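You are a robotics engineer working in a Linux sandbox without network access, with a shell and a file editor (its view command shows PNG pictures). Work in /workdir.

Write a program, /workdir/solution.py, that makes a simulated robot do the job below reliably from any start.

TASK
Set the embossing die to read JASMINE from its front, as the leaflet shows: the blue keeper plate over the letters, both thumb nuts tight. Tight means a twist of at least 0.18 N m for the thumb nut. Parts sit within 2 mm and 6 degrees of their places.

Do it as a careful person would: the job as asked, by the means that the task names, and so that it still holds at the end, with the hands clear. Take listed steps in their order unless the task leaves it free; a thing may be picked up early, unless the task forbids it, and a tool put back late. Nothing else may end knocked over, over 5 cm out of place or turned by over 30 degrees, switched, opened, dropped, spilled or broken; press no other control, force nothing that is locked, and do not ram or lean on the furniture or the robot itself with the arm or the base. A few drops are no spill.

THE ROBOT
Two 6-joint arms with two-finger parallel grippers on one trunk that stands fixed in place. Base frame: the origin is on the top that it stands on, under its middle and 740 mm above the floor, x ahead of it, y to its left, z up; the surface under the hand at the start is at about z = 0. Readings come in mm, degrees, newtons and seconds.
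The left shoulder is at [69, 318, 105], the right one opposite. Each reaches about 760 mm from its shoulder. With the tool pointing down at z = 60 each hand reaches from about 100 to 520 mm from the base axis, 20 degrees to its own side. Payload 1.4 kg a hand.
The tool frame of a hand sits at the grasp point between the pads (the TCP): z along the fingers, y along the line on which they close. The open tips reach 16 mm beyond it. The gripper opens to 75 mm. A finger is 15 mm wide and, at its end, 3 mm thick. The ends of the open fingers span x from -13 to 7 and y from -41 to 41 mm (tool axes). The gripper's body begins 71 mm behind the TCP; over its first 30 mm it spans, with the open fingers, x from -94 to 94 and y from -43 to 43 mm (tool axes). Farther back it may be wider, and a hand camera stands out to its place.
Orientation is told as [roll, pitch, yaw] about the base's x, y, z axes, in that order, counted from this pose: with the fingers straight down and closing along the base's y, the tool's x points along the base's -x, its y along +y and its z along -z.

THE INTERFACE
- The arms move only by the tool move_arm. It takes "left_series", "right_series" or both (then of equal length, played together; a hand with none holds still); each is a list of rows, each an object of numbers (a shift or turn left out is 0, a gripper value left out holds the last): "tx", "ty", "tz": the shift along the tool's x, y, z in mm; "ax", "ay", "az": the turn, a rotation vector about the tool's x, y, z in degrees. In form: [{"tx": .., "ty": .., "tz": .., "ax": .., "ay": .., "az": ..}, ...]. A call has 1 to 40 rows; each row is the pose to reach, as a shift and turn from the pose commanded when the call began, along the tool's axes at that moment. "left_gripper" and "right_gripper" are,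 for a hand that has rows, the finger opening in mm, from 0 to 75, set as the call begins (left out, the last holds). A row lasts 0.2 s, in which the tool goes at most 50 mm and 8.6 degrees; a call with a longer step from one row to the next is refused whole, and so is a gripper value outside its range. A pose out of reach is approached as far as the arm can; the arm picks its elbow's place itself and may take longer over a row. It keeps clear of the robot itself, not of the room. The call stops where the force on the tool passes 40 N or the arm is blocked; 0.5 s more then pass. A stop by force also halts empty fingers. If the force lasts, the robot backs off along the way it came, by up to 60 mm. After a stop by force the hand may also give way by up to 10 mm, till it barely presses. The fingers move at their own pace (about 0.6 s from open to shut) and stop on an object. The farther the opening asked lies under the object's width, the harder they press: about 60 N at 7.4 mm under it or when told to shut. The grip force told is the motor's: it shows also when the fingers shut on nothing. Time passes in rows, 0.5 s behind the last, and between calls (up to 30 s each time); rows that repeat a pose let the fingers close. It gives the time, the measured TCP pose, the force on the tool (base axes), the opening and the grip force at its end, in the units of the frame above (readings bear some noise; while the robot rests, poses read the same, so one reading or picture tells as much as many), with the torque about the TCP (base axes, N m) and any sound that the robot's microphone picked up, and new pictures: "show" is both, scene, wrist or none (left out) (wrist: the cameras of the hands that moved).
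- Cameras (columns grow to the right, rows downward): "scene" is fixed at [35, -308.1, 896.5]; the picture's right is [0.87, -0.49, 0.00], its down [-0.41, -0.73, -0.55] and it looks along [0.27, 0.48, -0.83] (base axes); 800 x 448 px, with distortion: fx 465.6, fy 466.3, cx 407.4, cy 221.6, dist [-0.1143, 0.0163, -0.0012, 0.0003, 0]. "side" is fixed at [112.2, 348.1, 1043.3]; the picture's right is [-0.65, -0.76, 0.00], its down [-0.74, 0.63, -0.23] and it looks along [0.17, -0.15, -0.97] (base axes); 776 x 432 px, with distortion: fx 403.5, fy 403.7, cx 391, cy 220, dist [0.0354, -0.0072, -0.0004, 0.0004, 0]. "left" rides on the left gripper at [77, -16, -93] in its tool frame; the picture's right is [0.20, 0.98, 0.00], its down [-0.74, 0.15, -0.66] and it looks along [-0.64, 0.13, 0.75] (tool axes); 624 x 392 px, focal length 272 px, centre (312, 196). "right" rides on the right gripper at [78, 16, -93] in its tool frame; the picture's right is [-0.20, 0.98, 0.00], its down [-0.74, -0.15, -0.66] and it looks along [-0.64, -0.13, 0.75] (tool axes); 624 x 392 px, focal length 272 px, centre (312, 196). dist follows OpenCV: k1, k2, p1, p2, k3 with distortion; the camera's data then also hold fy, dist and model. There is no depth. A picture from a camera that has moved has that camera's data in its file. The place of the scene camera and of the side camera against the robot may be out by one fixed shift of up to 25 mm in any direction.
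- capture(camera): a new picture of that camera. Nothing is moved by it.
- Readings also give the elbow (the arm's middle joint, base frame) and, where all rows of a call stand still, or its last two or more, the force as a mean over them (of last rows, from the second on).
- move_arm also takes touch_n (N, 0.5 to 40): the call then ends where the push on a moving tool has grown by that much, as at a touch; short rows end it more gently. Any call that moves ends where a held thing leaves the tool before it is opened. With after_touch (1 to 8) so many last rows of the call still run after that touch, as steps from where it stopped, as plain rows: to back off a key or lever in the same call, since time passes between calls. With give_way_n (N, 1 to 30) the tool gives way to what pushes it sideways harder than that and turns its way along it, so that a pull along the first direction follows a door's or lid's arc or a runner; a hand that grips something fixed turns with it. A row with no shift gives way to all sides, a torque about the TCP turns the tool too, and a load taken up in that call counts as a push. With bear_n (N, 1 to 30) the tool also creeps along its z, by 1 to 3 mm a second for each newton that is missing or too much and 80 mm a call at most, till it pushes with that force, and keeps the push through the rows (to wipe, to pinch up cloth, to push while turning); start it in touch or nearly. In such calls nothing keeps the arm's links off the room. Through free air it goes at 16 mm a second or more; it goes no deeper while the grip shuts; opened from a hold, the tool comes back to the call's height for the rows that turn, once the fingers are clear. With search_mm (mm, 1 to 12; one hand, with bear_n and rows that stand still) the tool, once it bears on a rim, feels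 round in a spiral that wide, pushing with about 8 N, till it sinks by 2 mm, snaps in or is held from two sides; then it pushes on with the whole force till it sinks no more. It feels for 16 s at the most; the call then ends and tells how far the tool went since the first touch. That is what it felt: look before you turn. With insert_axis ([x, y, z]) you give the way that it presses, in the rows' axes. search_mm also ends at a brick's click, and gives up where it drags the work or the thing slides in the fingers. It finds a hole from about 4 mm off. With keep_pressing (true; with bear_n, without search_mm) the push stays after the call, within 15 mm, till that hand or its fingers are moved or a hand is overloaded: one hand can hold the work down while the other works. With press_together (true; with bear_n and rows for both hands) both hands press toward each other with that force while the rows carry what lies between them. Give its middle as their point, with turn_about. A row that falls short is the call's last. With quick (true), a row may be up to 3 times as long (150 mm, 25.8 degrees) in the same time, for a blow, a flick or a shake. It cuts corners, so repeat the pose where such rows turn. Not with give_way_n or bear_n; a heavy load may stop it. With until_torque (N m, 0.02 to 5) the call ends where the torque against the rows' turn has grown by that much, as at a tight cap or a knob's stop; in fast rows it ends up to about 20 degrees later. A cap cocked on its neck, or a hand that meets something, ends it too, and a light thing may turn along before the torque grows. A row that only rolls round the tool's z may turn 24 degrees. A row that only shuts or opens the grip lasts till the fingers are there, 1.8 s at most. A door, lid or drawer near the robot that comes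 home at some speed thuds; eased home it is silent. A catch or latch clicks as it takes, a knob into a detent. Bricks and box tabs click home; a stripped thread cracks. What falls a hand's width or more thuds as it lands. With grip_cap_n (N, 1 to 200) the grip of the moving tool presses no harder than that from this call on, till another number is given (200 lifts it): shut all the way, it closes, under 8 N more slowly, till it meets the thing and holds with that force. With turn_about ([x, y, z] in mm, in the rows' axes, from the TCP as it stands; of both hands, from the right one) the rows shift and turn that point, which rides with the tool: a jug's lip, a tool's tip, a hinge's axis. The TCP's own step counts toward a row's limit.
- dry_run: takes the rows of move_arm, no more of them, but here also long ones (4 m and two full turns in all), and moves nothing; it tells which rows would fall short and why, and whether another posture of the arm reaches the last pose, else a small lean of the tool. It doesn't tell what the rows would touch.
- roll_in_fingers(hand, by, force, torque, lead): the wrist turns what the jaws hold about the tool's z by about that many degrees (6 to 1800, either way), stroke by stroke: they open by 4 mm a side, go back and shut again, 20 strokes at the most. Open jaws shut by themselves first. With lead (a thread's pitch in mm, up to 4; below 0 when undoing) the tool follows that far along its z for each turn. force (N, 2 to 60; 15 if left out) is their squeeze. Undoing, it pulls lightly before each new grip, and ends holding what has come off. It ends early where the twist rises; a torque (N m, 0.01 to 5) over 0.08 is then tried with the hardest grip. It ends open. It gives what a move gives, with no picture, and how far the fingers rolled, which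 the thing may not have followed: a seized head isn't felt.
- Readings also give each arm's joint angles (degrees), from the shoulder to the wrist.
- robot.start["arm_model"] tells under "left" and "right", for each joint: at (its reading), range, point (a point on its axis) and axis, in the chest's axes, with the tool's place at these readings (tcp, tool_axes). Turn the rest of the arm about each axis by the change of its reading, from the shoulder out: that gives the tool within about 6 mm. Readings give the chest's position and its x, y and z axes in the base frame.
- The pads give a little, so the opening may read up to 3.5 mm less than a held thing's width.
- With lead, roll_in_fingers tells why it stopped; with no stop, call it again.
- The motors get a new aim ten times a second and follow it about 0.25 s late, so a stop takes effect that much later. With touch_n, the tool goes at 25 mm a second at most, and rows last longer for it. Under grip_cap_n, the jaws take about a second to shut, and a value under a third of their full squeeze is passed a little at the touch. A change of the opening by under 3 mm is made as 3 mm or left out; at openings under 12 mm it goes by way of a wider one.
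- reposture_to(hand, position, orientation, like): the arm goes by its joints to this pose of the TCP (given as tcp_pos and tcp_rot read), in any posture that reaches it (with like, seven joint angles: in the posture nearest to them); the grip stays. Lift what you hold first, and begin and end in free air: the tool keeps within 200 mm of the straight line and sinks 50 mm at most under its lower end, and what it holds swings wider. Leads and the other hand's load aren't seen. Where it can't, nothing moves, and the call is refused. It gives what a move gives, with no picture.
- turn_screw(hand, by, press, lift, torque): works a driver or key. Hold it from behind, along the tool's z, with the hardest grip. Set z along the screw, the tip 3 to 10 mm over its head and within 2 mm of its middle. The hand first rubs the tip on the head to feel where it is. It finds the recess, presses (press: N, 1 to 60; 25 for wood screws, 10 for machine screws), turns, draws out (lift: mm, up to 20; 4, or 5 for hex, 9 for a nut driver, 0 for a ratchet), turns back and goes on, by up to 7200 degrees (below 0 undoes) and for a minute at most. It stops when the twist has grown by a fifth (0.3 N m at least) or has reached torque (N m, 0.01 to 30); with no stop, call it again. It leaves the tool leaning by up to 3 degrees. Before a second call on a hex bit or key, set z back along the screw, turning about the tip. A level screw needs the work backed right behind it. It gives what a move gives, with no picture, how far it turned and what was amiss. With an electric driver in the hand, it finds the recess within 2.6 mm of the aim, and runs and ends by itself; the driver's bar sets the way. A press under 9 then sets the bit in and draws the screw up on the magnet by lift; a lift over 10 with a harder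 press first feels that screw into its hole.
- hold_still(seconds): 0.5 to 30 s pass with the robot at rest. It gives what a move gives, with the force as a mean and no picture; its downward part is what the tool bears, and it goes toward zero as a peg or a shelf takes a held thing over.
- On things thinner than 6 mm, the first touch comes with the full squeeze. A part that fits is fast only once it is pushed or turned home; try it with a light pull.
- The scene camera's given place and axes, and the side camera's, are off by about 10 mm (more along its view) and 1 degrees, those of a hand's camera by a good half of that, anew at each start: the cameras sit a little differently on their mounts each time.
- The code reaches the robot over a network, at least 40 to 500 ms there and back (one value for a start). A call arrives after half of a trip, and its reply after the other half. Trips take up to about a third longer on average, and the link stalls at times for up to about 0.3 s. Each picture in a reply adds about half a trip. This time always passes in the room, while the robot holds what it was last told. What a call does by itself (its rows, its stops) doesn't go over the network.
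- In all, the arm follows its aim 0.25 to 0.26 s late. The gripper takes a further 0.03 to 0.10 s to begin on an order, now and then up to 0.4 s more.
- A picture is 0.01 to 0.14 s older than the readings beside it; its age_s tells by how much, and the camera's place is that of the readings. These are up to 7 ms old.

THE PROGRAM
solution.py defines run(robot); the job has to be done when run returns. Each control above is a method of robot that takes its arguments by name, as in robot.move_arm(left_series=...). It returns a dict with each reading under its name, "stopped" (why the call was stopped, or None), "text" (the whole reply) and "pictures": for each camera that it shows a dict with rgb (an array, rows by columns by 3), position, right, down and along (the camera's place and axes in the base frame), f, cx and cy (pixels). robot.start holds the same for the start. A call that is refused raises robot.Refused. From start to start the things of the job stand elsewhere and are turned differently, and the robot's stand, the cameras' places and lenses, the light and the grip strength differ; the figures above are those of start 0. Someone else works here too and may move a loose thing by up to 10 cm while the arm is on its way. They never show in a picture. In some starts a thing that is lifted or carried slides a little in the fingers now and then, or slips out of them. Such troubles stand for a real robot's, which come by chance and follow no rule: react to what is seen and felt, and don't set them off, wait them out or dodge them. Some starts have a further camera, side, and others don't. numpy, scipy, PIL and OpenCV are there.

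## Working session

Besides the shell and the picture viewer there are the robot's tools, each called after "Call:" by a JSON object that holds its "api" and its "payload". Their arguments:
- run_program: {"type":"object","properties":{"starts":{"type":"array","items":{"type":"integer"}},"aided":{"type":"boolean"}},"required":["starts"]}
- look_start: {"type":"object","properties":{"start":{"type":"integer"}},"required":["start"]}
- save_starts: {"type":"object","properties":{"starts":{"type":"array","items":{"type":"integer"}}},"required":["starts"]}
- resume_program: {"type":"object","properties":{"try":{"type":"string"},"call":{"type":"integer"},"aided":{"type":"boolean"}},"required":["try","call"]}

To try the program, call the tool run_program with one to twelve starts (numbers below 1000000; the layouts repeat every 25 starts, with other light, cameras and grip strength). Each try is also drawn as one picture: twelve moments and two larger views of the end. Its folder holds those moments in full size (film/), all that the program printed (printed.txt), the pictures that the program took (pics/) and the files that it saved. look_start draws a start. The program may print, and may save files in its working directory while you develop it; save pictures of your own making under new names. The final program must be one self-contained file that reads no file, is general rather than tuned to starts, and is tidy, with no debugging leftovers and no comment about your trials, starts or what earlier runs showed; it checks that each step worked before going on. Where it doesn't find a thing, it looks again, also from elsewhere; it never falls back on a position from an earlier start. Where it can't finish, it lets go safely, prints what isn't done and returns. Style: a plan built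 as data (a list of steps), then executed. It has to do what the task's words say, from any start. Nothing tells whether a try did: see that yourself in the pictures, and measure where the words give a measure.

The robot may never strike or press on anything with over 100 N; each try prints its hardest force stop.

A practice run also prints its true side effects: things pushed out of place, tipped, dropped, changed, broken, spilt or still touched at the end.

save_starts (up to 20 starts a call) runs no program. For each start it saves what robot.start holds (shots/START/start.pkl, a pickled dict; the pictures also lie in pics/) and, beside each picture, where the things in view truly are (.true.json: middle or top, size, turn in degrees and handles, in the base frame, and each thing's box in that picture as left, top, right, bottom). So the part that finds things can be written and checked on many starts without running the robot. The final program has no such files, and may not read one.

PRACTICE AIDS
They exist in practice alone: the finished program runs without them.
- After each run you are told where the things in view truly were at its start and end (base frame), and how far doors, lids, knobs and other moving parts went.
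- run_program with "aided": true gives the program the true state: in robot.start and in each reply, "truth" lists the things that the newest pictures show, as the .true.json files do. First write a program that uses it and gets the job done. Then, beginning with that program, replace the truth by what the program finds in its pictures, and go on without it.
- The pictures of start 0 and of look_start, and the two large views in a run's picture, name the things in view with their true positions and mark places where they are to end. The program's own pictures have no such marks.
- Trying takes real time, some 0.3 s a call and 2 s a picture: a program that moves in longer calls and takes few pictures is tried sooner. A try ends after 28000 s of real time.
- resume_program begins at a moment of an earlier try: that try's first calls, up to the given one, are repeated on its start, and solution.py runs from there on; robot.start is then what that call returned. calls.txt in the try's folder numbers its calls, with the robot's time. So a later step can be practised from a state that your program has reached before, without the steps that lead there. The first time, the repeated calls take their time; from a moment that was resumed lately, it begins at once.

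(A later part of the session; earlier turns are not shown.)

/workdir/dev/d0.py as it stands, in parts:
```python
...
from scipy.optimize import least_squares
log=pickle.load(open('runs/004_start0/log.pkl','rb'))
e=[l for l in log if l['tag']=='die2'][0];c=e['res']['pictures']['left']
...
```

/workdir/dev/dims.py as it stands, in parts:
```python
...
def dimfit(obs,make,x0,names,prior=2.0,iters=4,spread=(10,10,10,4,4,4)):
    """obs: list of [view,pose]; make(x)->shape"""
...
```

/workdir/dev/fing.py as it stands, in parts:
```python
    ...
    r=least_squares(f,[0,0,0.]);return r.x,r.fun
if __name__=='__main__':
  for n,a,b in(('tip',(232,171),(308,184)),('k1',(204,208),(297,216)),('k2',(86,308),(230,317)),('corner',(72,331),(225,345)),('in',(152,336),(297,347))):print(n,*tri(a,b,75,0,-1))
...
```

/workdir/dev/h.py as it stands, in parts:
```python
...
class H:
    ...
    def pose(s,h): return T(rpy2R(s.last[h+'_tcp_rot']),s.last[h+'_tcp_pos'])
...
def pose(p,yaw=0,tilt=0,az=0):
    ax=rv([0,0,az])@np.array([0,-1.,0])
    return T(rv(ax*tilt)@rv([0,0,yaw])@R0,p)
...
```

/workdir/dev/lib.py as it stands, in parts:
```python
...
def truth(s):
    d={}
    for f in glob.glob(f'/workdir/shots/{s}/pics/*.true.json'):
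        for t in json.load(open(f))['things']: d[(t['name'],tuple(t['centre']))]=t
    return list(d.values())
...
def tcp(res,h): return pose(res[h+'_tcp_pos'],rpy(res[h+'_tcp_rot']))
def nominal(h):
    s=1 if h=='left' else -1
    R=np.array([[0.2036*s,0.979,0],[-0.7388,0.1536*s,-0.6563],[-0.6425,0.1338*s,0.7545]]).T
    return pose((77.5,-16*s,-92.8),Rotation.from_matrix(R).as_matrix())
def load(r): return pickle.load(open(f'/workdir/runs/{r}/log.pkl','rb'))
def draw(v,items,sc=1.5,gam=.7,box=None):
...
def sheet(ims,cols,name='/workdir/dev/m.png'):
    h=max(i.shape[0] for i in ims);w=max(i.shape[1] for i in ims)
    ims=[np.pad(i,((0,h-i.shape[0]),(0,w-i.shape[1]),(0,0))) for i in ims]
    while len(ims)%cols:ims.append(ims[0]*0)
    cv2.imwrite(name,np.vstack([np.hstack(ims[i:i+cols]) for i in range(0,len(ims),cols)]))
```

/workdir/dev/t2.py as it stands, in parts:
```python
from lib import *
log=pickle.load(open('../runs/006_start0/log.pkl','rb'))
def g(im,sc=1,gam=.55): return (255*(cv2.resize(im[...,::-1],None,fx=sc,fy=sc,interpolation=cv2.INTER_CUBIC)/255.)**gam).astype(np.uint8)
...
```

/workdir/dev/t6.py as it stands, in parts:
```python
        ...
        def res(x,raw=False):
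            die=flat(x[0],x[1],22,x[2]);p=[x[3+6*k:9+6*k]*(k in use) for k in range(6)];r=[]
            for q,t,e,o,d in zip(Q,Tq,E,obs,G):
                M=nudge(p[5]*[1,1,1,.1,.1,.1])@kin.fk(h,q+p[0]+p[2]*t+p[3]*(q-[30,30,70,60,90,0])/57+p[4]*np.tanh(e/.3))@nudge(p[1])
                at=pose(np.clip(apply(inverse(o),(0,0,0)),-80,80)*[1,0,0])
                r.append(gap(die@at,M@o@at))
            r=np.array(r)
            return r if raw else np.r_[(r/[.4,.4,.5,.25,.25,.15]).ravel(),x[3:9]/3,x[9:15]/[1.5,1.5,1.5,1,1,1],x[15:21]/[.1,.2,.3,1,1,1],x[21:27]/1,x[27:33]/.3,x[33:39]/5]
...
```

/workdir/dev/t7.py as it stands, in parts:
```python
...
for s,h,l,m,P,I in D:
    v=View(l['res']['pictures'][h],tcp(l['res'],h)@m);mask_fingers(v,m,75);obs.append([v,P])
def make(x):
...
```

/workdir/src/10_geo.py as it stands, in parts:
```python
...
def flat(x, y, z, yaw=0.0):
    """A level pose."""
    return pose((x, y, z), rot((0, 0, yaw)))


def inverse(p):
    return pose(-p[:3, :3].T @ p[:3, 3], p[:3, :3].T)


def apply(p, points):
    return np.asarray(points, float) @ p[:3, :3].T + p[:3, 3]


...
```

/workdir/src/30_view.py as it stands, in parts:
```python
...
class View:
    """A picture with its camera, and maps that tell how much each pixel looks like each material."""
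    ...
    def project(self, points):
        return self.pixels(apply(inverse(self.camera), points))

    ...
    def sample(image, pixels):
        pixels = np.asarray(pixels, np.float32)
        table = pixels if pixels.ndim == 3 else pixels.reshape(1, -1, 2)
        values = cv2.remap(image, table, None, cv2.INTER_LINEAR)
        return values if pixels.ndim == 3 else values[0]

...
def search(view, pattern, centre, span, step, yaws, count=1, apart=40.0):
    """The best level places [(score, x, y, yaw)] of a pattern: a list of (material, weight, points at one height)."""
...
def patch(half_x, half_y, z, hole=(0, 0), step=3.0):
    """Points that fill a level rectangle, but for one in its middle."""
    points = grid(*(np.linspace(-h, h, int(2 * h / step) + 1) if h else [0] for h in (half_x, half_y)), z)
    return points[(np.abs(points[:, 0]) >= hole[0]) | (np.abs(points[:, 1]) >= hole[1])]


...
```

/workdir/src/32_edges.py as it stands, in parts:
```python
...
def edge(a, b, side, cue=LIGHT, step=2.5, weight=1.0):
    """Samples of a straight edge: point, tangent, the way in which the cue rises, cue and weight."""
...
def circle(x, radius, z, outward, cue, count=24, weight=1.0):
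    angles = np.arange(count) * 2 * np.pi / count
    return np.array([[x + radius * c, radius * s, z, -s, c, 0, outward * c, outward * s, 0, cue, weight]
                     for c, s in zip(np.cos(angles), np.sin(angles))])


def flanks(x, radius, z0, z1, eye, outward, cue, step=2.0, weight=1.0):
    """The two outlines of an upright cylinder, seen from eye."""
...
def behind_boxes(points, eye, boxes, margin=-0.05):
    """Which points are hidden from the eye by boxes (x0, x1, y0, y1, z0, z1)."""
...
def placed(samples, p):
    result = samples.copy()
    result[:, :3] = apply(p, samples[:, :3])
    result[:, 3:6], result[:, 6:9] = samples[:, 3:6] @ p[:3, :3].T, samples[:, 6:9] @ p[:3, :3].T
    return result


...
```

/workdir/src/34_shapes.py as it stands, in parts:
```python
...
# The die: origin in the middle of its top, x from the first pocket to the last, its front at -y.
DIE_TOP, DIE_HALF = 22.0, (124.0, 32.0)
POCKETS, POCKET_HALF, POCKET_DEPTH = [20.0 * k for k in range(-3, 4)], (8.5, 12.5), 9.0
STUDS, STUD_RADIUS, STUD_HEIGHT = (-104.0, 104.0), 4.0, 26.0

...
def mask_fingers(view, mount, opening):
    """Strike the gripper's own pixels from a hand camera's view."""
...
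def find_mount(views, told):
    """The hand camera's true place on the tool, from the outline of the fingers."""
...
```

View /workdir/dev/m.png

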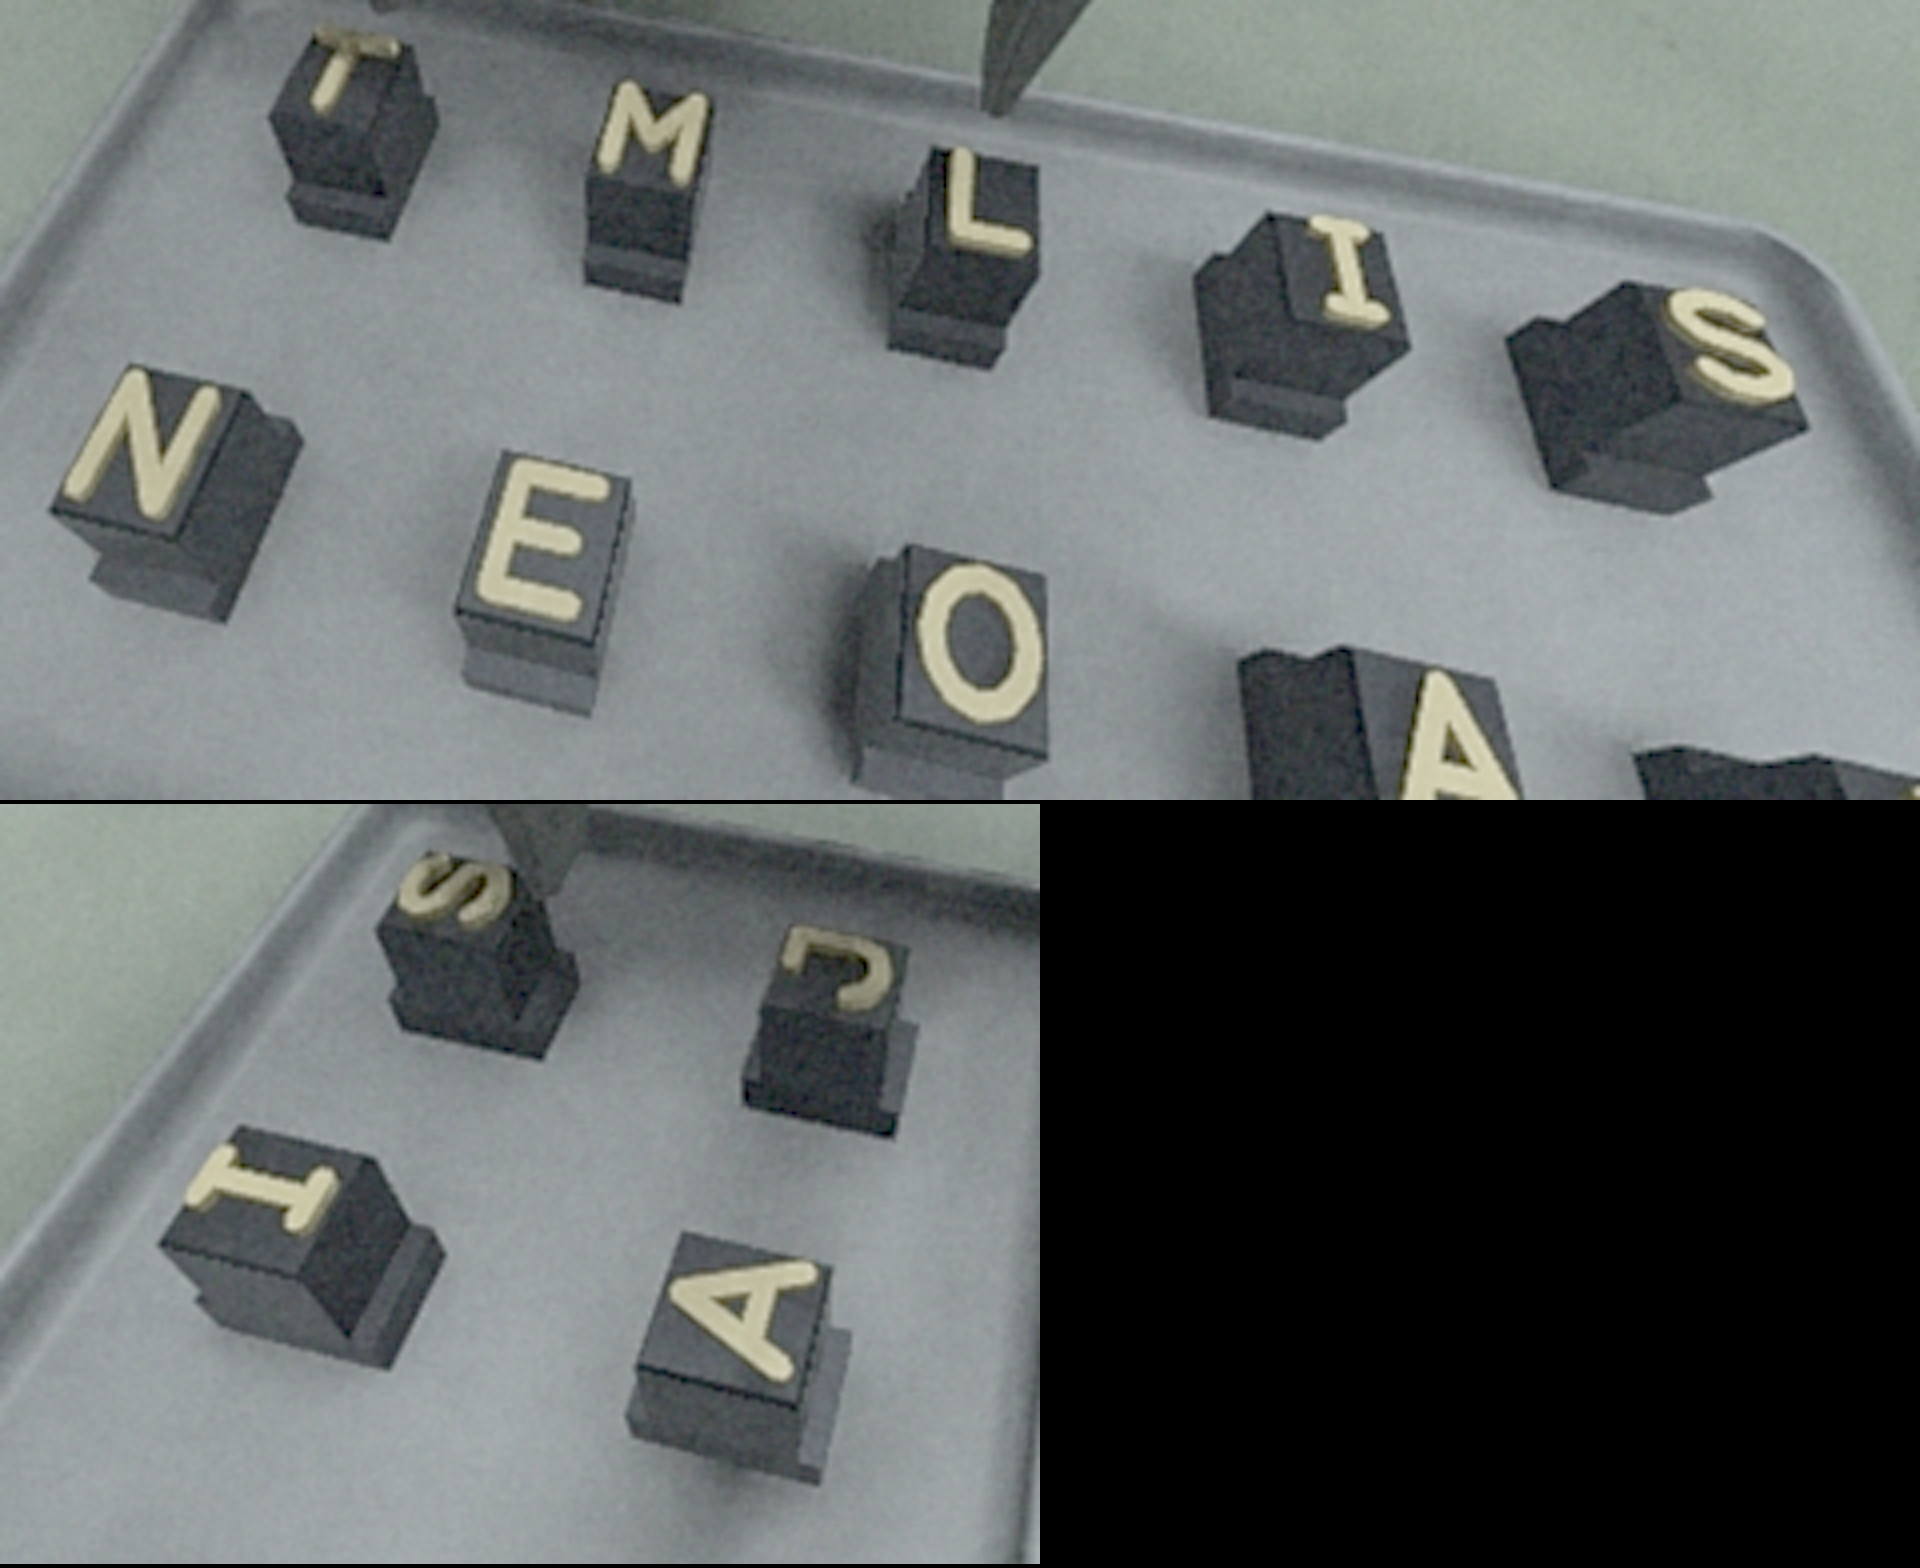

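```bash
cd /workdir; python3 - <<'E'
s=open('src/34_shapes.py').read()
s=s.replace("22.0, (124.0, 32.0)","23.0, (126.0, 32.0)").replace("(8.5, 12.5), 9.0","(8.88, 12.88), 10.2").replace("(-104.0, 104.0), 4.0, 26.0","(-106.0, 106.0), 3.85, 26.0")
open('src/34_shapes.py','w').write(s)
E
cat > dev/t8.py <<'E'
from dims import *
import lib
log=load('006_start0');T=[t for t in truth(0) if 'block' in t['name']]
def mountof(log,h,tags):
    vs=[]
    for l in log:
        if l['tag'] in tags and h in l['res']['pictures']:
            v=View(l['res']['pictures'][h]);v.opening=75;vs.append(v)
    return find_mount(vs,nominal(h))
m,sh=mountof(log,'left',['blk']);print(sh,gap(nominal('left'),m))
def block(x):
    a,b,hf,hy,ht=x
    boxes=[(-a,a,-b,b,0,hf),(-a,a,-hy,hy,hf-1,ht)]
    def shape(eye,view):
        parts=[]
        prof=[(-b,0),(b,0),(b,hf),(hy,hf),(hy,ht),(-hy,ht),(-hy,hf),(-b,hf)]
        nor=[np.array([0,z1-z0,y0-y1])/np.hypot(z1-z0,y1-y0) for (y0,z0),(y1,z1) in zip(prof,prof[1:]+prof[:1])]
        for k,((y0,z0),(y1,z1)) in enumerate(zip(prof,prof[1:]+prof[:1])):
            face=nor[k]@(eye-(0,y0,z0))>0;prev=nor[k-1]@(eye-(0,y0,z0))>0
            if face!=prev and k not in(3,6): parts.append(edge((-a,y0,z0),(a,y0,z0),nor[k-1] if face else nor[k],LIGHT,2))
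            elif face and prev: parts.append(edge((-a,y0,z0),(a,y0,z0),nor[k]-nor[k-1],ANY,2,.4))
            for s in(-1,1):
                end=s*eye[0]>a
                if face!=end: parts.append(edge((s*a,y0,z0),(s*a,y1,z1),nor[k] if end else (s,0,0),LIGHT,2))
        S=np.vstack(parts)
        return S[~behind_boxes(S[:,:3],eye,boxes)]
    return shape
x0=[8,12,8,8.5,28.5];obs=[];ims=[]
tray=flat(348,464,4,-72);rel=[inverse(tray)@flat(*t['centre'][:2],4,-72) for t in T]
rel=[pose(np.round(r[:3,3]/[48,28,1])*[48,28,1]) for r in rel]
def allb(x):
    sh=block(x)
    def shape(eye,view):
        out=[]
        for r in rel:
            S=placed(sh(eye-r[:3,3],view),r)
            out.append(S[~behind_boxes(S[:,:3],eye,[(o[0,3]-8,o[0,3]+8,o[1,3]-9,o[1,3]+9,0,30) for o in rel if o is not r])])
        return np.vstack(out)
    return shape
if __name__=='__main__':
  for l in log:
    if l['tag']!='blk':continue
    v=View(l['res']['pictures']['left'],tcp(l['res'],'left')@m);mask_fingers(v,m,75)
    pat=[('ink',1,np.vstack([patch(4,5,34,step=2)+r[:3,3] for r in rel]))]
    c=search(v,pat,(348,464),20,1.5,np.arange(-80,-64,2))[0]
    f=max((fit([v],allb(x0),flat(c[1],c[2],4+dz,c[3]),(15,15,15,4,4,4),(12,10,8,7,5,3.5,2.5,2)) for dz in(-5,0,5)),key=lambda f:f.share)
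    print(f.share,gap(tray,f.pose));obs.append([v,f.pose])
  x=dimfit(obs,allb,x0,'a b hf hy ht'.split())
  sheet([draw(v,[(allb(x),P)],1.5) for v,P in obs[:6]],2)
  rows=[]
  for v,P in obs:
    row=[]
    for t,r in sorted(zip(T,rel),key=lambda a:a[0]['name']):
        g=np.stack(np.meshgrid(np.arange(-10,10,.125),-np.arange(-10,10,.125),[30.]),-1)[:,:,0]
        row.append(v.sample(v.rgb,v.project(apply(P@r,g))))
    rows.append(np.hstack(row))
  cv2.imwrite('m2.png',(255*(np.vstack(rows)[...,::-1]/255)**.6).astype(np.uint8))
  pickle.dump((m,[P for v,P in obs]),open('blk.pkl','wb'))
E
cd dev; python3 t8.py
```

```text
0.9080882352941176 [11.44  0.03  1.58  0.48  0.29 -0.13]
0.6937321937321937 [ 1.12  3.15  1.83  1.75 -0.38 -0.8 ]
0.7297297297297297 [ 2.59  2.43  3.31  1.16 -0.61 -0.88]
0.7453416149068323 [ 0.4   4.57  3.63  1.87 -0.36 -0.46]
0.658256880733945 [-0.26  4.47  0.96  1.82 -0.45 -0.47]
0.7089871611982882 [-1.64  5.44  1.99  2.38  0.01 -0.59]
0.6586826347305389 [-4.77  5.34 -0.7   2.1   0.19 -0.47]
0.7546362339514978 [-4.76  5.44 -0.83  2.03  0.37 -0.51]
0.7710997442455243 [-1.22  3.97  1.02  1.97 -0.2  -0.77]
0 0.71 {'a': 7.96, 'b': 11.93, 'hf': 8.27, 'hy': 8.72, 'ht': 27.88}
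1 0.75 {'a': 7.95, 'b': 11.93, 'hf': 8.3, 'hy': 8.81, 'ht': 27.06}
2 0.78 {'a': 7.96, 'b': 11.93, 'hf': 8.3, 'hy': 8.86, 'ht': 26.4}
3 0.82 {'a': 7.96, 'b': 11.93, 'hf': 8.33, 'hy': 8.89, 'ht': 26.12}
sd [0.01 0.01 0.04 0.01 0.04]
```

View /workdir/dev/m2.png

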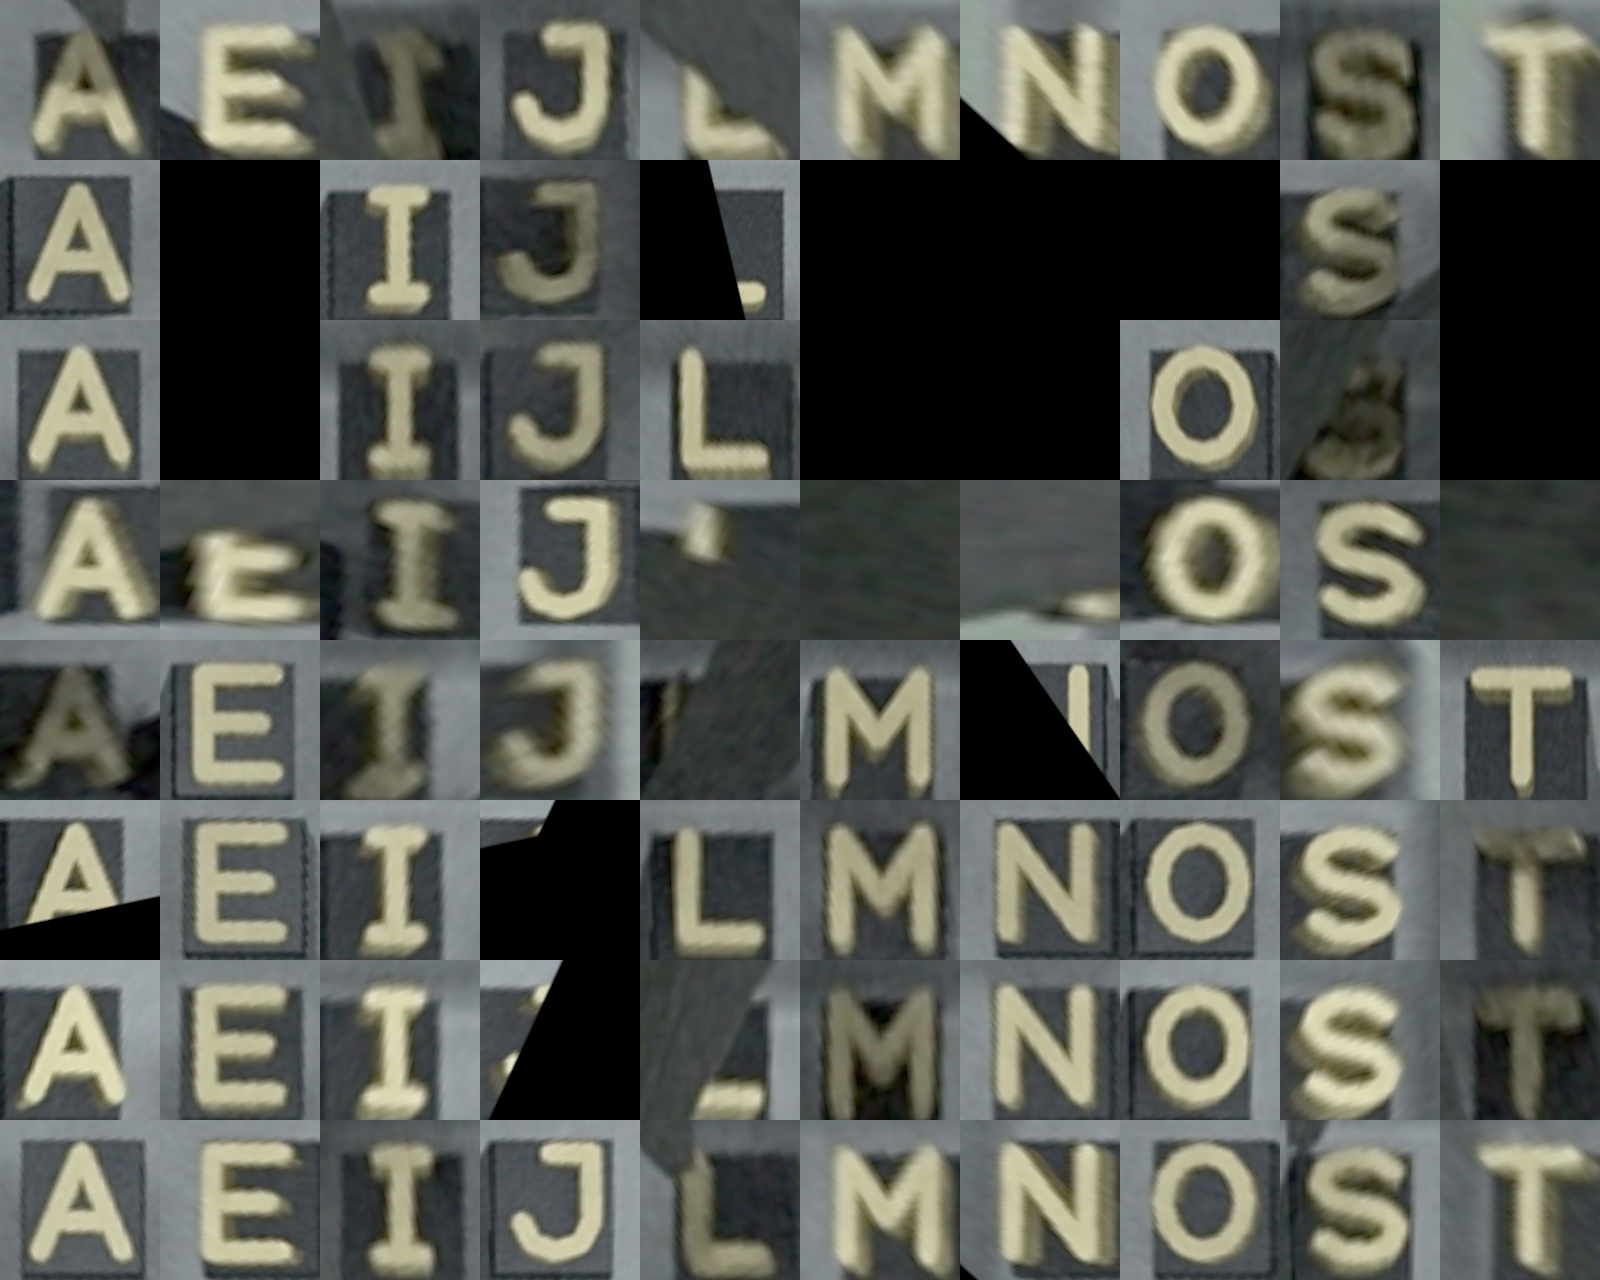

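```bash
cd /workdir; cat > dev/t9.py <<'E'
from dims import *
from t8 import mountof
log=load('006_start0')
m,sh=mountof(log,'right',['nut','plate']);print(sh,gap(nominal('right'),m))
def plate(x):
    L,W,T,wx,wy,hx,hr=x
    boxes=[(-L,L,-W,-wy,-T,0),(-L,L,wy,W,-T,0),(-L,-wx,-wy-1,wy+1,-T,0),(wx,L,-wy-1,wy+1,-T,0)]
    def shape(eye,view):
        parts=[]
        for (a,b,sg) in((L,W,1),(wx,wy,-1)):
            cs=[(-a,-b),(a,-b),(a,b),(-a,b)]
            for k,side in enumerate(sg*np.array([(0,-1,0),(1,0,0),(0,1,0),(-1,0,0)])):
                p,q=cs[k],cs[(k+1)%4]
                z=-T if side@(eye-(*p,0))>0 else 0
                parts.append(edge((*p,z),(*q,z),-side,BLUE,3))
                if z: parts.append(edge((*p,0),(*q,0),-side,ANY,3,.4))
        S=np.vstack(parts);S=S[~behind_boxes(S[:,:3],eye,boxes)]
        return np.vstack([S]+[circle(s*hx,hr,0,1,LIGHT,16) for s in(-1,1)])
    return shape
def nut(x):
    R,T,r=x
    def shape(eye,view):
        top=circle(0,R,0,-1,BRASS,36);bot=circle(0,R,-T,-1,BRASS,36)
        near=((eye-top[:,:3])*top[:,6:9]).sum(1)<0
        inner=top[near].copy();inner[:,9]=ANY;inner[:,10]=.4
        return np.vstack([top[~near],bot[near],inner,circle(0,r,0,1,LIGHT,16),flanks(0,R,-T,0,eye,-1,BRASS)])
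    return shape
if __name__=='__main__':
  obs=[];on=[];xp=[124,24,8,71,10,106,5];xn=[14.2,12,4]
  for lg,m_ in((log,m),(load('004_start0'),m)):
   for l in lg:
    if 'right' not in l['res']['pictures']:continue
    v=View(l['res']['pictures']['right'],tcp(l['res'],'right')@m) if 'right_tcp_pos' in l['res'] else None
    if v is None: continue
    mask_fingers(v,m,75)
    if l['tag'].startswith('plate'):
        c=search(v,PATTERNS['plate'],(468,-146),30,2,np.arange(-108,-92,2))[0]
        f=max((fit([v],plate(xp),flat(c[1],c[2],22+dz,c[3]),(15,15,15,4,4,4),(14,12,10,8,7,5,3.5,2.5,2)) for dz in(-8,0,8)),key=lambda f:f.share)
        print(f.share,gap(flat(468,-146,22,-100),f.pose));obs.append([v,f.pose])
    if l['tag'].startswith('nut'):
        c=search(v,PATTERNS['nut'],(191,-146),30,1.5,[0])[0]
        f=max((fit([v],nut(xn),flat(c[1],c[2],18+dz,c[3]),(15,15,15,3,3,1),(14,12,10,8,7,5,3.5,2.5,2)) for dz in(-8,0,8)),key=lambda f:f.share)
        print('nut',f.share,gap(flat(191,-146,18),f.pose));on.append([v,f.pose,(10,10,10,3,3,1)])
  xp=dimfit(obs,plate,xp,'L W T wx wy hx hr'.split(),prior=np.array([.1,.1,2,2,2,2,2]))
  xn=dimfit(on,nut,xn,'R T r'.split(),prior=np.array([.05,2,2]))
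  ims=[draw(v,[(plate(xp),P)],1.5) for v,P in obs[:3]]
  for v,P,_ in on[:3]:
    u=v.project(P[:3,3]).astype(int);ims.append(draw(v,[(nut(xn),P)],6,box=(max(0,u[0]-70),max(0,u[1]-55),u[0]+70,u[1]+35)))
  sheet(ims,2)
E
cd dev; python3 t9.py
```

```text
0.9080882352941176 [11.44  0.03  1.58  0.48  0.29 -0.13]
0.8926470588235295 [ 1.35 -5.49  3.37 -0.56  0.68 -0.48]
nut 0.9230769230769231 [ 3.16 -1.56 -2.35 -1.26  0.97  0.  ]
nut 0.8227848101265823 [ 4.84  1.24 -2.54 -1.74  2.04  0.  ]
0.7719665271966527 [ 0.29 -0.46 -7.5  -1.17 -0.37  0.36]
0.7972602739726027 [ 0.65 -2.22 -6.16 -0.33 -0.31  0.56]
0.658307210031348 [ 0.92  1.75 -6.06 -1.83 -6.02  0.58]
0.8540772532188842 [ 0.23 -1.59 -4.73  0.15  0.61  0.83]
0.8177777777777778 [ 1.52 -2.63 -4.1   0.05  0.77  0.46]
0.8575063613231552 [ 1.71 -2.13 -6.48 -0.19 -0.58  0.52]
nut 0.9358974358974359 [ 2.11 -1.43 -2.54 -1.87  1.71  0.  ]
0 0.77 {'L': 124.02, 'W': 23.91, 'T': 7.54, 'wx': 70.36, 'wy': 10.22, 'hx': 106.24, 'hr': 4.47}
1 0.87 {'L': 124.02, 'W': 23.88, 'T': 7.46, 'wx': 69.93, 'wy': 10.3, 'hx': 106.34, 'hr': 4.32}
2 0.90 {'L': 124.03, 'W': 23.85, 'T': 7.47, 'wx': 69.87, 'wy': 10.3, 'hx': 106.4, 'hr': 4.27}
3 0.90 {'L': 124.03, 'W': 23.85, 'T': 7.47, 'wx': 69.85, 'wy': 10.3, 'hx': 106.42, 'hr': 4.25}
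sd [0.1  0.04 0.04 0.08 0.03 0.1  0.03]
0 0.90 {'R': 14.2, 'T': 11.67, 'r': 4.01}
1 0.92 {'R': 14.2, 'T': 11.58, 'r': 4.01}
2 0.91 {'R': 14.2, 'T': 11.57, 'r': 4.01}
3 0.90 {'R': 14.2, 'T': 11.56, 'r': 4.01}
sd [0.05 0.12 0.05]
```

View /workdir/dev/m.png

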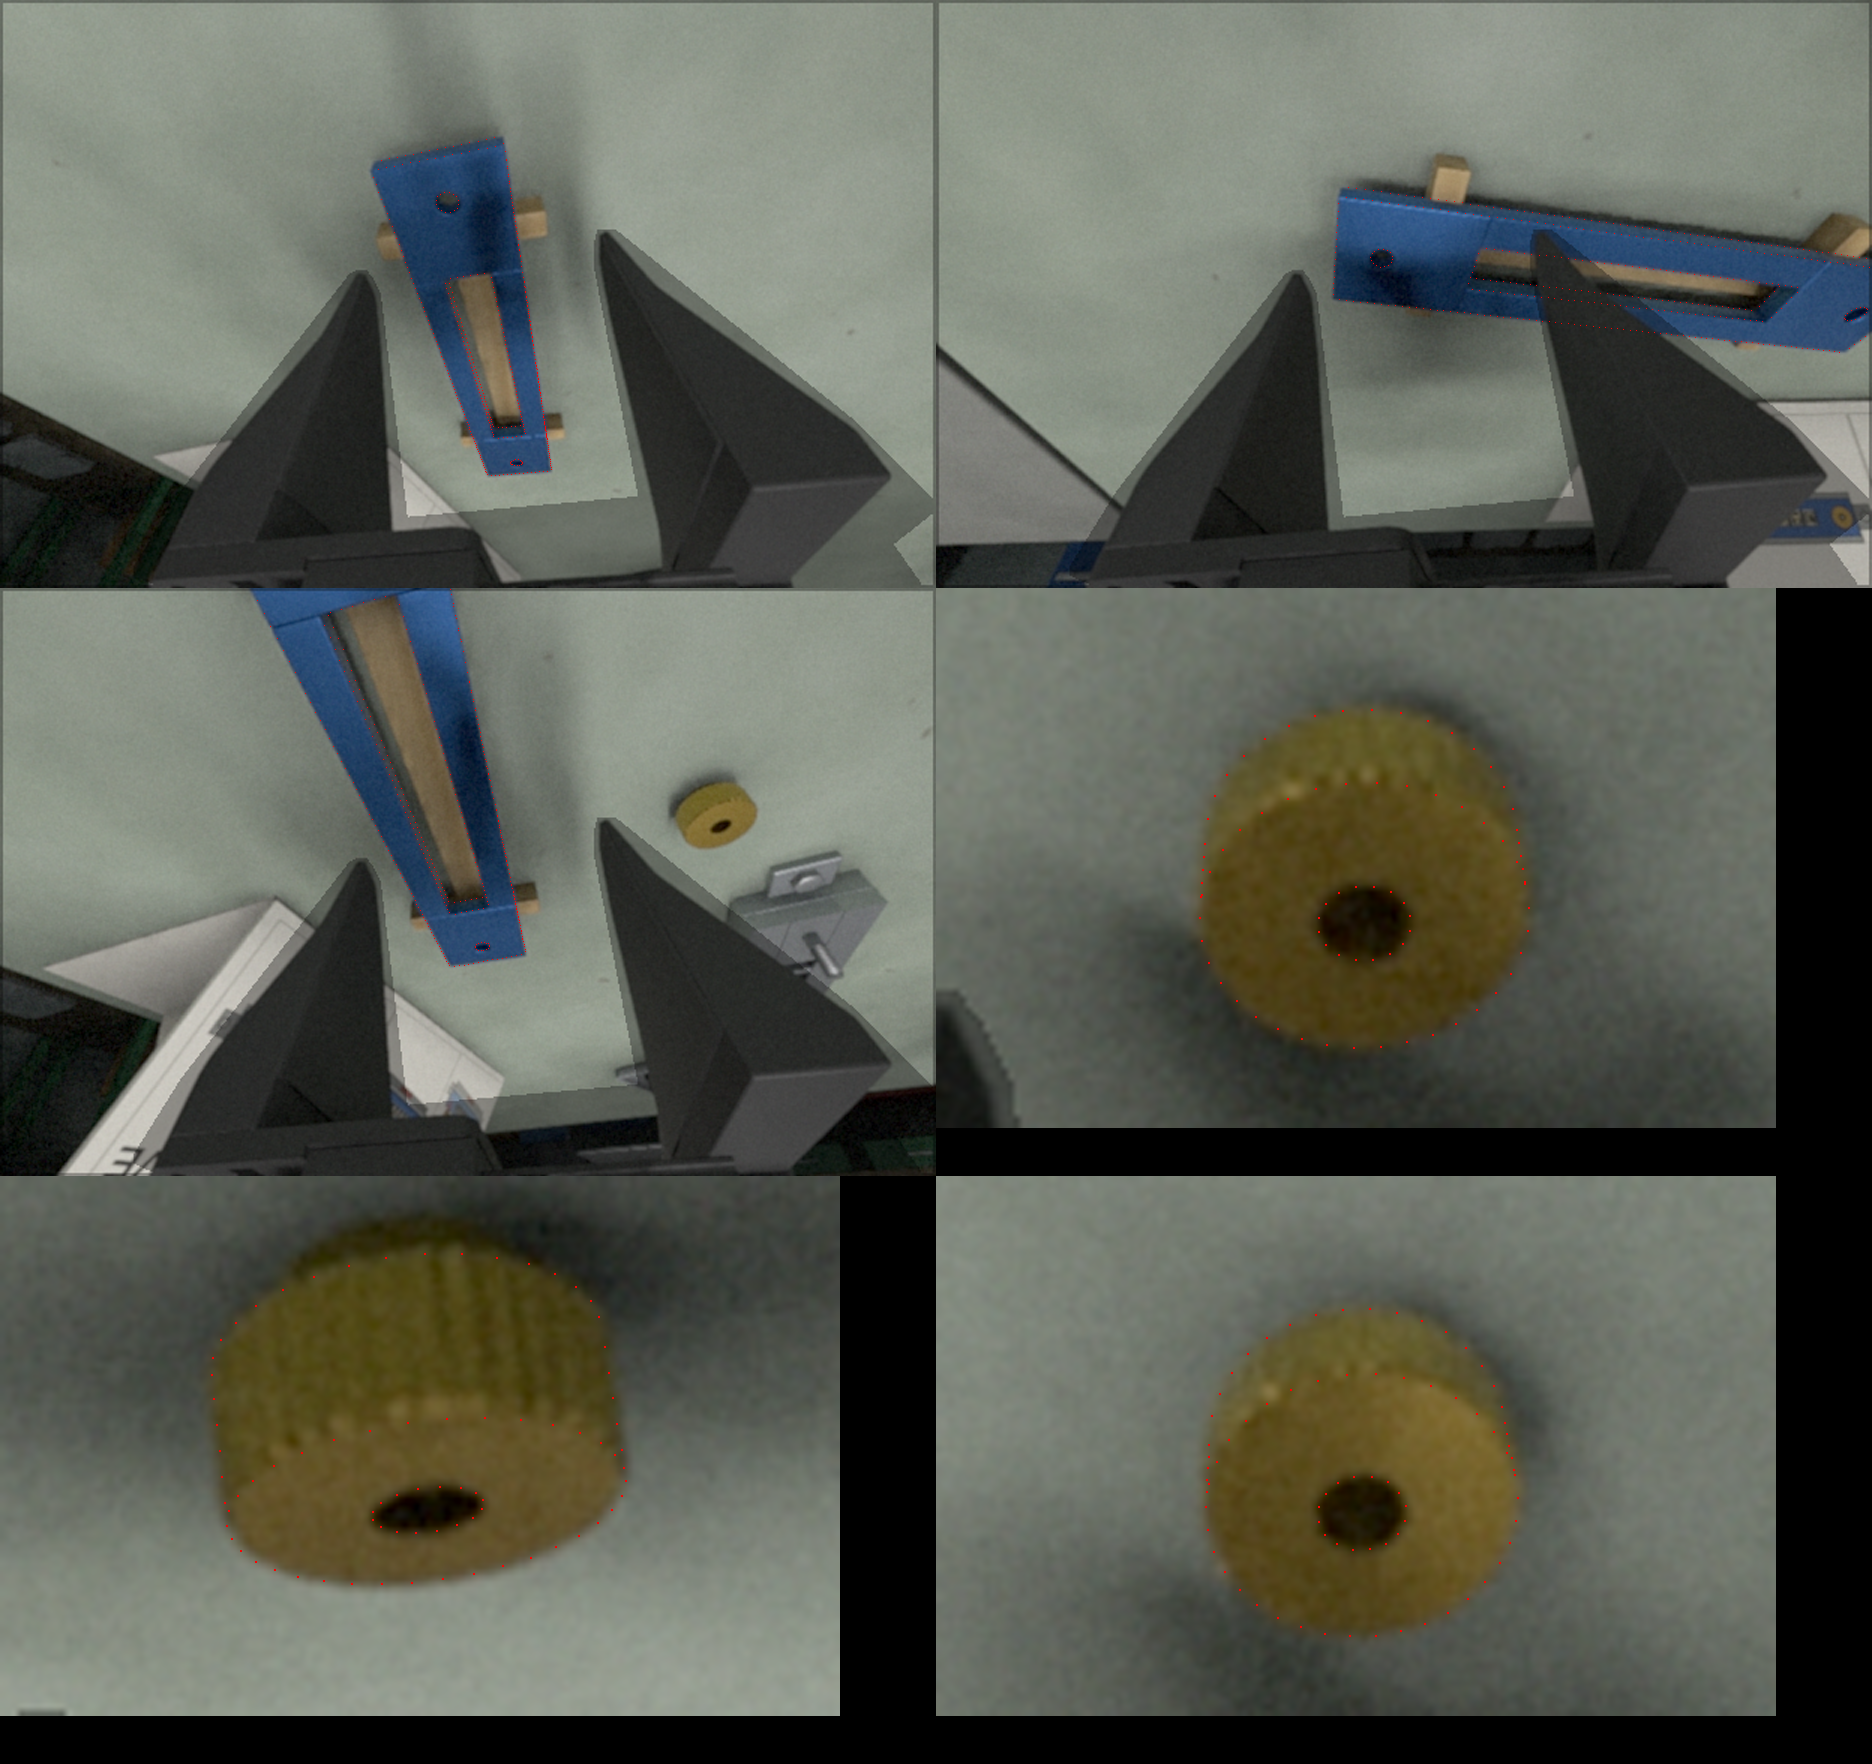

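```bash
cd /workdir/dev; cat > t5b.py <<'E'
from lib import *
D=pickle.load(open('dies2.pkl','rb'));out=[]
for s,h,l,m,P,I in D:
    v=View(l['res']['pictures'][h],tcp(l['res'],h)@m);mask_fingers(v,m,75)
    f=fit([v],die_shape,P,(15,15,15,4,4,4),(5,4,3,2,2,2));out.append((s,h,l,m,f.pose,f.information))
pickle.dump(out,open('dies2.pkl','wb'))
E
python3 t5b.py; sed -i 's/x\[1\],22,/x[1],23,/' t6.py; python3 t6.py
```

```text
0 left 13 off           [0.83 0.66 0.5  0.31 0.16 0.24] [-0.4  0.3  0.   0.8 -1.2 -0.4]
0 left 13 off+tool      [0.76 0.51 0.36 0.15 0.16 0.21] [ 0.2  0.5  0.1  0.7 -1.5 -0.1] [-0.  -0.5 -1.2 -0.3 -0.4  0.2]
0 left 13 off+sag       [0.65 0.61 0.48 0.31 0.16 0.24] [-0.  -0.8  0.5  0.7 -1.2 -0.4] [-0.   0.1  0.   0.4  0.2  0.1]
0 left 13 off+tool+sag  [0.5  0.53 0.34 0.13 0.16 0.21] [ 0.2 -0.5  0.2  0.8 -1.5 -0. ] [ 0.3 -0.4 -0.4 -0.4 -0.5  0.1] [-0.   0.1  0.   0.5  0.4  0.1]
0 left 13 +gain         [0.45 0.51 0.31 0.12 0.18 0.2 ] [-0.   0.  -0.1  0.6 -1.5 -0. ] [ 0.2 -0.4 -0.9 -0.4 -0.5  0.1] [-0.   0.   0.1  0.8 -0.2  0.1] [-0.4  0.1 -0.3  0.3 -0.4 -0. ]
0 left 13 +lash         [0.44 0.32 0.34 0.12 0.18 0.16] [ 0.3  0.  -0.2  0.7 -1.5  0.1] [-0.1 -0.3 -0.5 -0.4 -0.4  0.1] [0.  0.  0.1 0.4 0.5 0.1] [-0.2  0.   0.   0.   0.1 -0.1]
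0 left 13 +base         [0.4  0.45 0.29 0.09 0.13 0.19] [ 0.2 -0.1  0.5  0.8 -2.   0.2] [ 0.1 -0.4 -1.2 -0.3 -0.4  0.1] [-0.   0.1 -0.   0.5  0.1  0.1] [-0.  -0.  -4.   3.6 -6.2 -0. ]
0 right 13 off           [0.76 1.01 0.84 0.46 1.29 0.11] [ 0.8  0.3  0.1 -1.  -0.6 -1.1]
0 right 13 off+tool      [0.61 0.69 0.84 0.3  1.34 0.12] [ 1.8  0.2  0.2 -0.7 -0.7 -0.6] [-0.1 -0.  -0.   0.4 -0.4 -0.1]
0 right 13 off+sag       [0.65 0.77 0.71 0.43 1.27 0.11] [ 1.4  0.4 -2.4 -1.1 -0.7 -1.3] [-0.   0.   0.3  0.5 -1.2  0.1]
0 right 13 off+tool+sag  [0.54 0.54 0.73 0.3  1.32 0.11] [ 1.5  0.1 -1.8 -0.9 -0.8 -0.8] [-0.1  0.1  0.6  0.3 -0.3 -0.1] [-0.   0.   0.3  0.6 -0.7  0.2]
0 right 13 +gain         [0.54 0.49 0.74 0.3  1.29 0.11] [ 3.  -0.7 -0.9 -1.4 -0.8 -0.7] [-0.2  0.1 -0.   0.4 -0.3 -0.1] [-0.   0.1  0.3  0.7 -0.8  0.2] [-0.1 -0.3 -0.2  0.3 -0.1 -0. ]
0 right 13 +lash         [0.52 0.63 0.67 0.3  1.32 0.1 ] [ 1.6 -0.  -1.2 -1.  -0.8 -0.7] [-0.3  0.2  0.3  0.4 -0.3 -0.1] [-0.   0.   0.2  0.5 -0.4  0.2] [-0.1 -0.1 -0.1 -0.   0.   0. ]
0 right 13 +base         [0.51 0.51 0.72 0.3  1.31 0.11] [ 2.2 -0.6 -1.5 -0.5 -1.  -0.6] [-0.2 -0.1 -0.1  0.3 -0.3 -0. ] [-0.   0.   0.2  0.5 -0.5  0.1] [-0.   0.  -4.4 -1.3 -2.9  0.5]
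7 left 13 off           [1.04 1.04 0.89 0.21 0.16 0.23] [ 1.2  0.5 -0.1  2.5  3.3  1.6]
7 left 13 off+tool      [0.96 0.83 0.91 0.15 0.11 0.2 ] [ 0.5  0.5 -0.5  2.9  3.1  1.7] [-0.3  0.3  2.1 -0.3  0.  -0.3]
7 left 13 off+sag       [1.05 0.82 0.88 0.24 0.17 0.21] [ 1.3  0.2 -0.9  2.7  3.3  1.6] [ 0.   0.   0.1 -0.2 -1.   0.7]
7 left 13 off+tool+sag  [0.88 0.79 0.85 0.19 0.13 0.17] [ 0.3  0.5 -1.5  3.   3.1  1.7] [-0.4  0.3  1.3 -0.4  0.1 -0.3] [ 0.   0.   0.1 -0.  -1.   0.7]
7 left 13 +gain         [0.85 0.63 0.42 0.19 0.14 0.15] [ 0.4  1.5 -2.2  3.6  3.1  1.6] [-0.1 -0.3  0.2 -0.2  0.2 -0.1] [-0.   0.  -0.1 -0.  -0.2 -0. ] [-1.   1.   1.2  0.1  0.4 -0.2]
7 left 13 +lash         [0.3  0.48 0.6  0.13 0.16 0.11] [ 0.   0.9 -1.8  3.   3.3  2.2] [-0.7  0.  -0.8 -0.4  0.  -0.2] [ 0.   0.1  0.   0.2 -0.6  0.4] [-0.3 -0.   0.2  0.1 -0.2 -0.1]
7 left 13 +base         [0.86 0.77 0.75 0.18 0.12 0.18] [ 0.4  0.3 -1.6  2.8  2.7  1.8] [-0.2  0.4  1.6 -0.3  0.1 -0.3] [-0.   0.   0.1  0.1 -1.   0.6] [-0.   0.  -1.3  5.  -1.3 -0.1]
7 right 14 off           [1.91 2.47 3.72 0.54 0.48 0.2 ] [-2.3 -0.8  1.3 -4.5  0.8 -0.9]
7 right 14 off+tool      [1.85 1.21 3.61 0.34 0.48 0.15] [-2.3 -1.2  2.3 -4.7  1.1 -0.1] [-0.9 -1.8 -1.6  0.5 -0.3  0.4]
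7 right 14 off+sag       [2.01 2.55 3.54 0.54 0.43 0.21] [-2.3  0.7  1.6 -4.7  0.8 -0.8] [-0.  -0.1 -0.2  0.7 -0.6  0. ]
7 right 14 off+tool+sag  [1.91 1.23 3.59 0.34 0.48 0.14] [-2.6 -0.9  2.1 -4.6  1.2 -0. ] [-0.8 -1.6 -0.3  0.5 -0.3  0.4] [ 0.  -0.  -0.   0.4  0.5 -0. ]
7 right 14 +gain         [1.69 1.14 3.41 0.24 0.33 0.14] [-2.4 -0.   1.9 -2.9  1.   0.1] [-0.6 -1.9  0.2  0.9 -0.2  0.5] [-0.  -0.  -0.3 -1.3  0.7 -0.1] [ 0.1 -0.6 -0.5 -2.6  0.4 -0.1]
7 right 14 +lash         [1.71 0.49 3.08 0.35 0.45 0.11] [-3.6 -0.6  0.9 -4.6  1.1 -0.3] [-0.2 -1.4 -1.2  0.5 -0.4  0.3] [-0.  -0.1  0.3  0.1  1.   0. ] [-0.3  0.1 -0.   0.1 -0.  -0.1]
7 right 14 +base         [1.89 1.22 3.53 0.32 0.45 0.12] [-2.1  0.   1.6 -5.   0.6  0.3] [-0.9 -1.9  0.5  0.6 -0.3  0.5] [-0.  -0.   0.   0.5  0.4  0.1] [-0.   0.   0.9 -4.7 -5.6 -0.5]
6 left 14 off           [0.68 0.82 0.68 0.26 0.27 0.14] [-0.7 -0.3 -0.3 -4.7 -1.1 -2.5]
6 left 14 off+tool      [0.56 0.71 0.7  0.2  0.25 0.15] [-0.6 -0.2  0.1 -5.1 -1.3 -2.1] [-0.1 -0.1 -2.1 -0.3 -0.1  0.2]
6 left 14 off+sag       [0.5  0.7  0.65 0.26 0.24 0.15] [-0.3 -0.7  1.4 -4.7 -1.1 -2.4] [-0.   0.  -0.3  0.5  0.9  0. ]
6 left 14 off+tool+sag  [0.43 0.71 0.65 0.15 0.21 0.16] [-0.3 -0.7  0.9 -4.6 -1.3 -2. ] [ 0.3 -0.2  0.1 -0.3 -0.3  0.2] [ 0.   0.1 -0.2  0.6  1.1  0. ]
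6 left 14 +gain         [0.44 0.72 0.64 0.15 0.22 0.11] [-0.2  0.3 -0.3 -4.6 -1.3 -2. ] [ 0.3 -0.2  0.1 -0.3 -0.3  0.2] [-0.  -0.  -0.1  0.4  0.5  0. ] [-0.7  0.2 -0.1 -0.  -0.4 -0. ]
6 left 14 +lash         [0.4  0.45 0.59 0.15 0.22 0.1 ] [ 0.1 -0.2  0.  -4.7 -1.3 -2. ] [-0.1  0.1  0.  -0.3 -0.2  0.2] [-0.   0.  -0.1  0.4  0.8  0. ] [-0.2  0.  -0.  -0.  -0.1 -0.1]
6 left 14 +base         [0.41 0.66 0.64 0.15 0.2  0.13] [-0.  -1.1  0.1 -4.4 -1.7 -2. ] [ 0.1 -0.1 -0.4 -0.2 -0.3  0.2] [-0.   0.1 -0.1  0.5  0.9 -0. ] [ 0.   0.  -3.9  5.1  0.7 -0. ]
```

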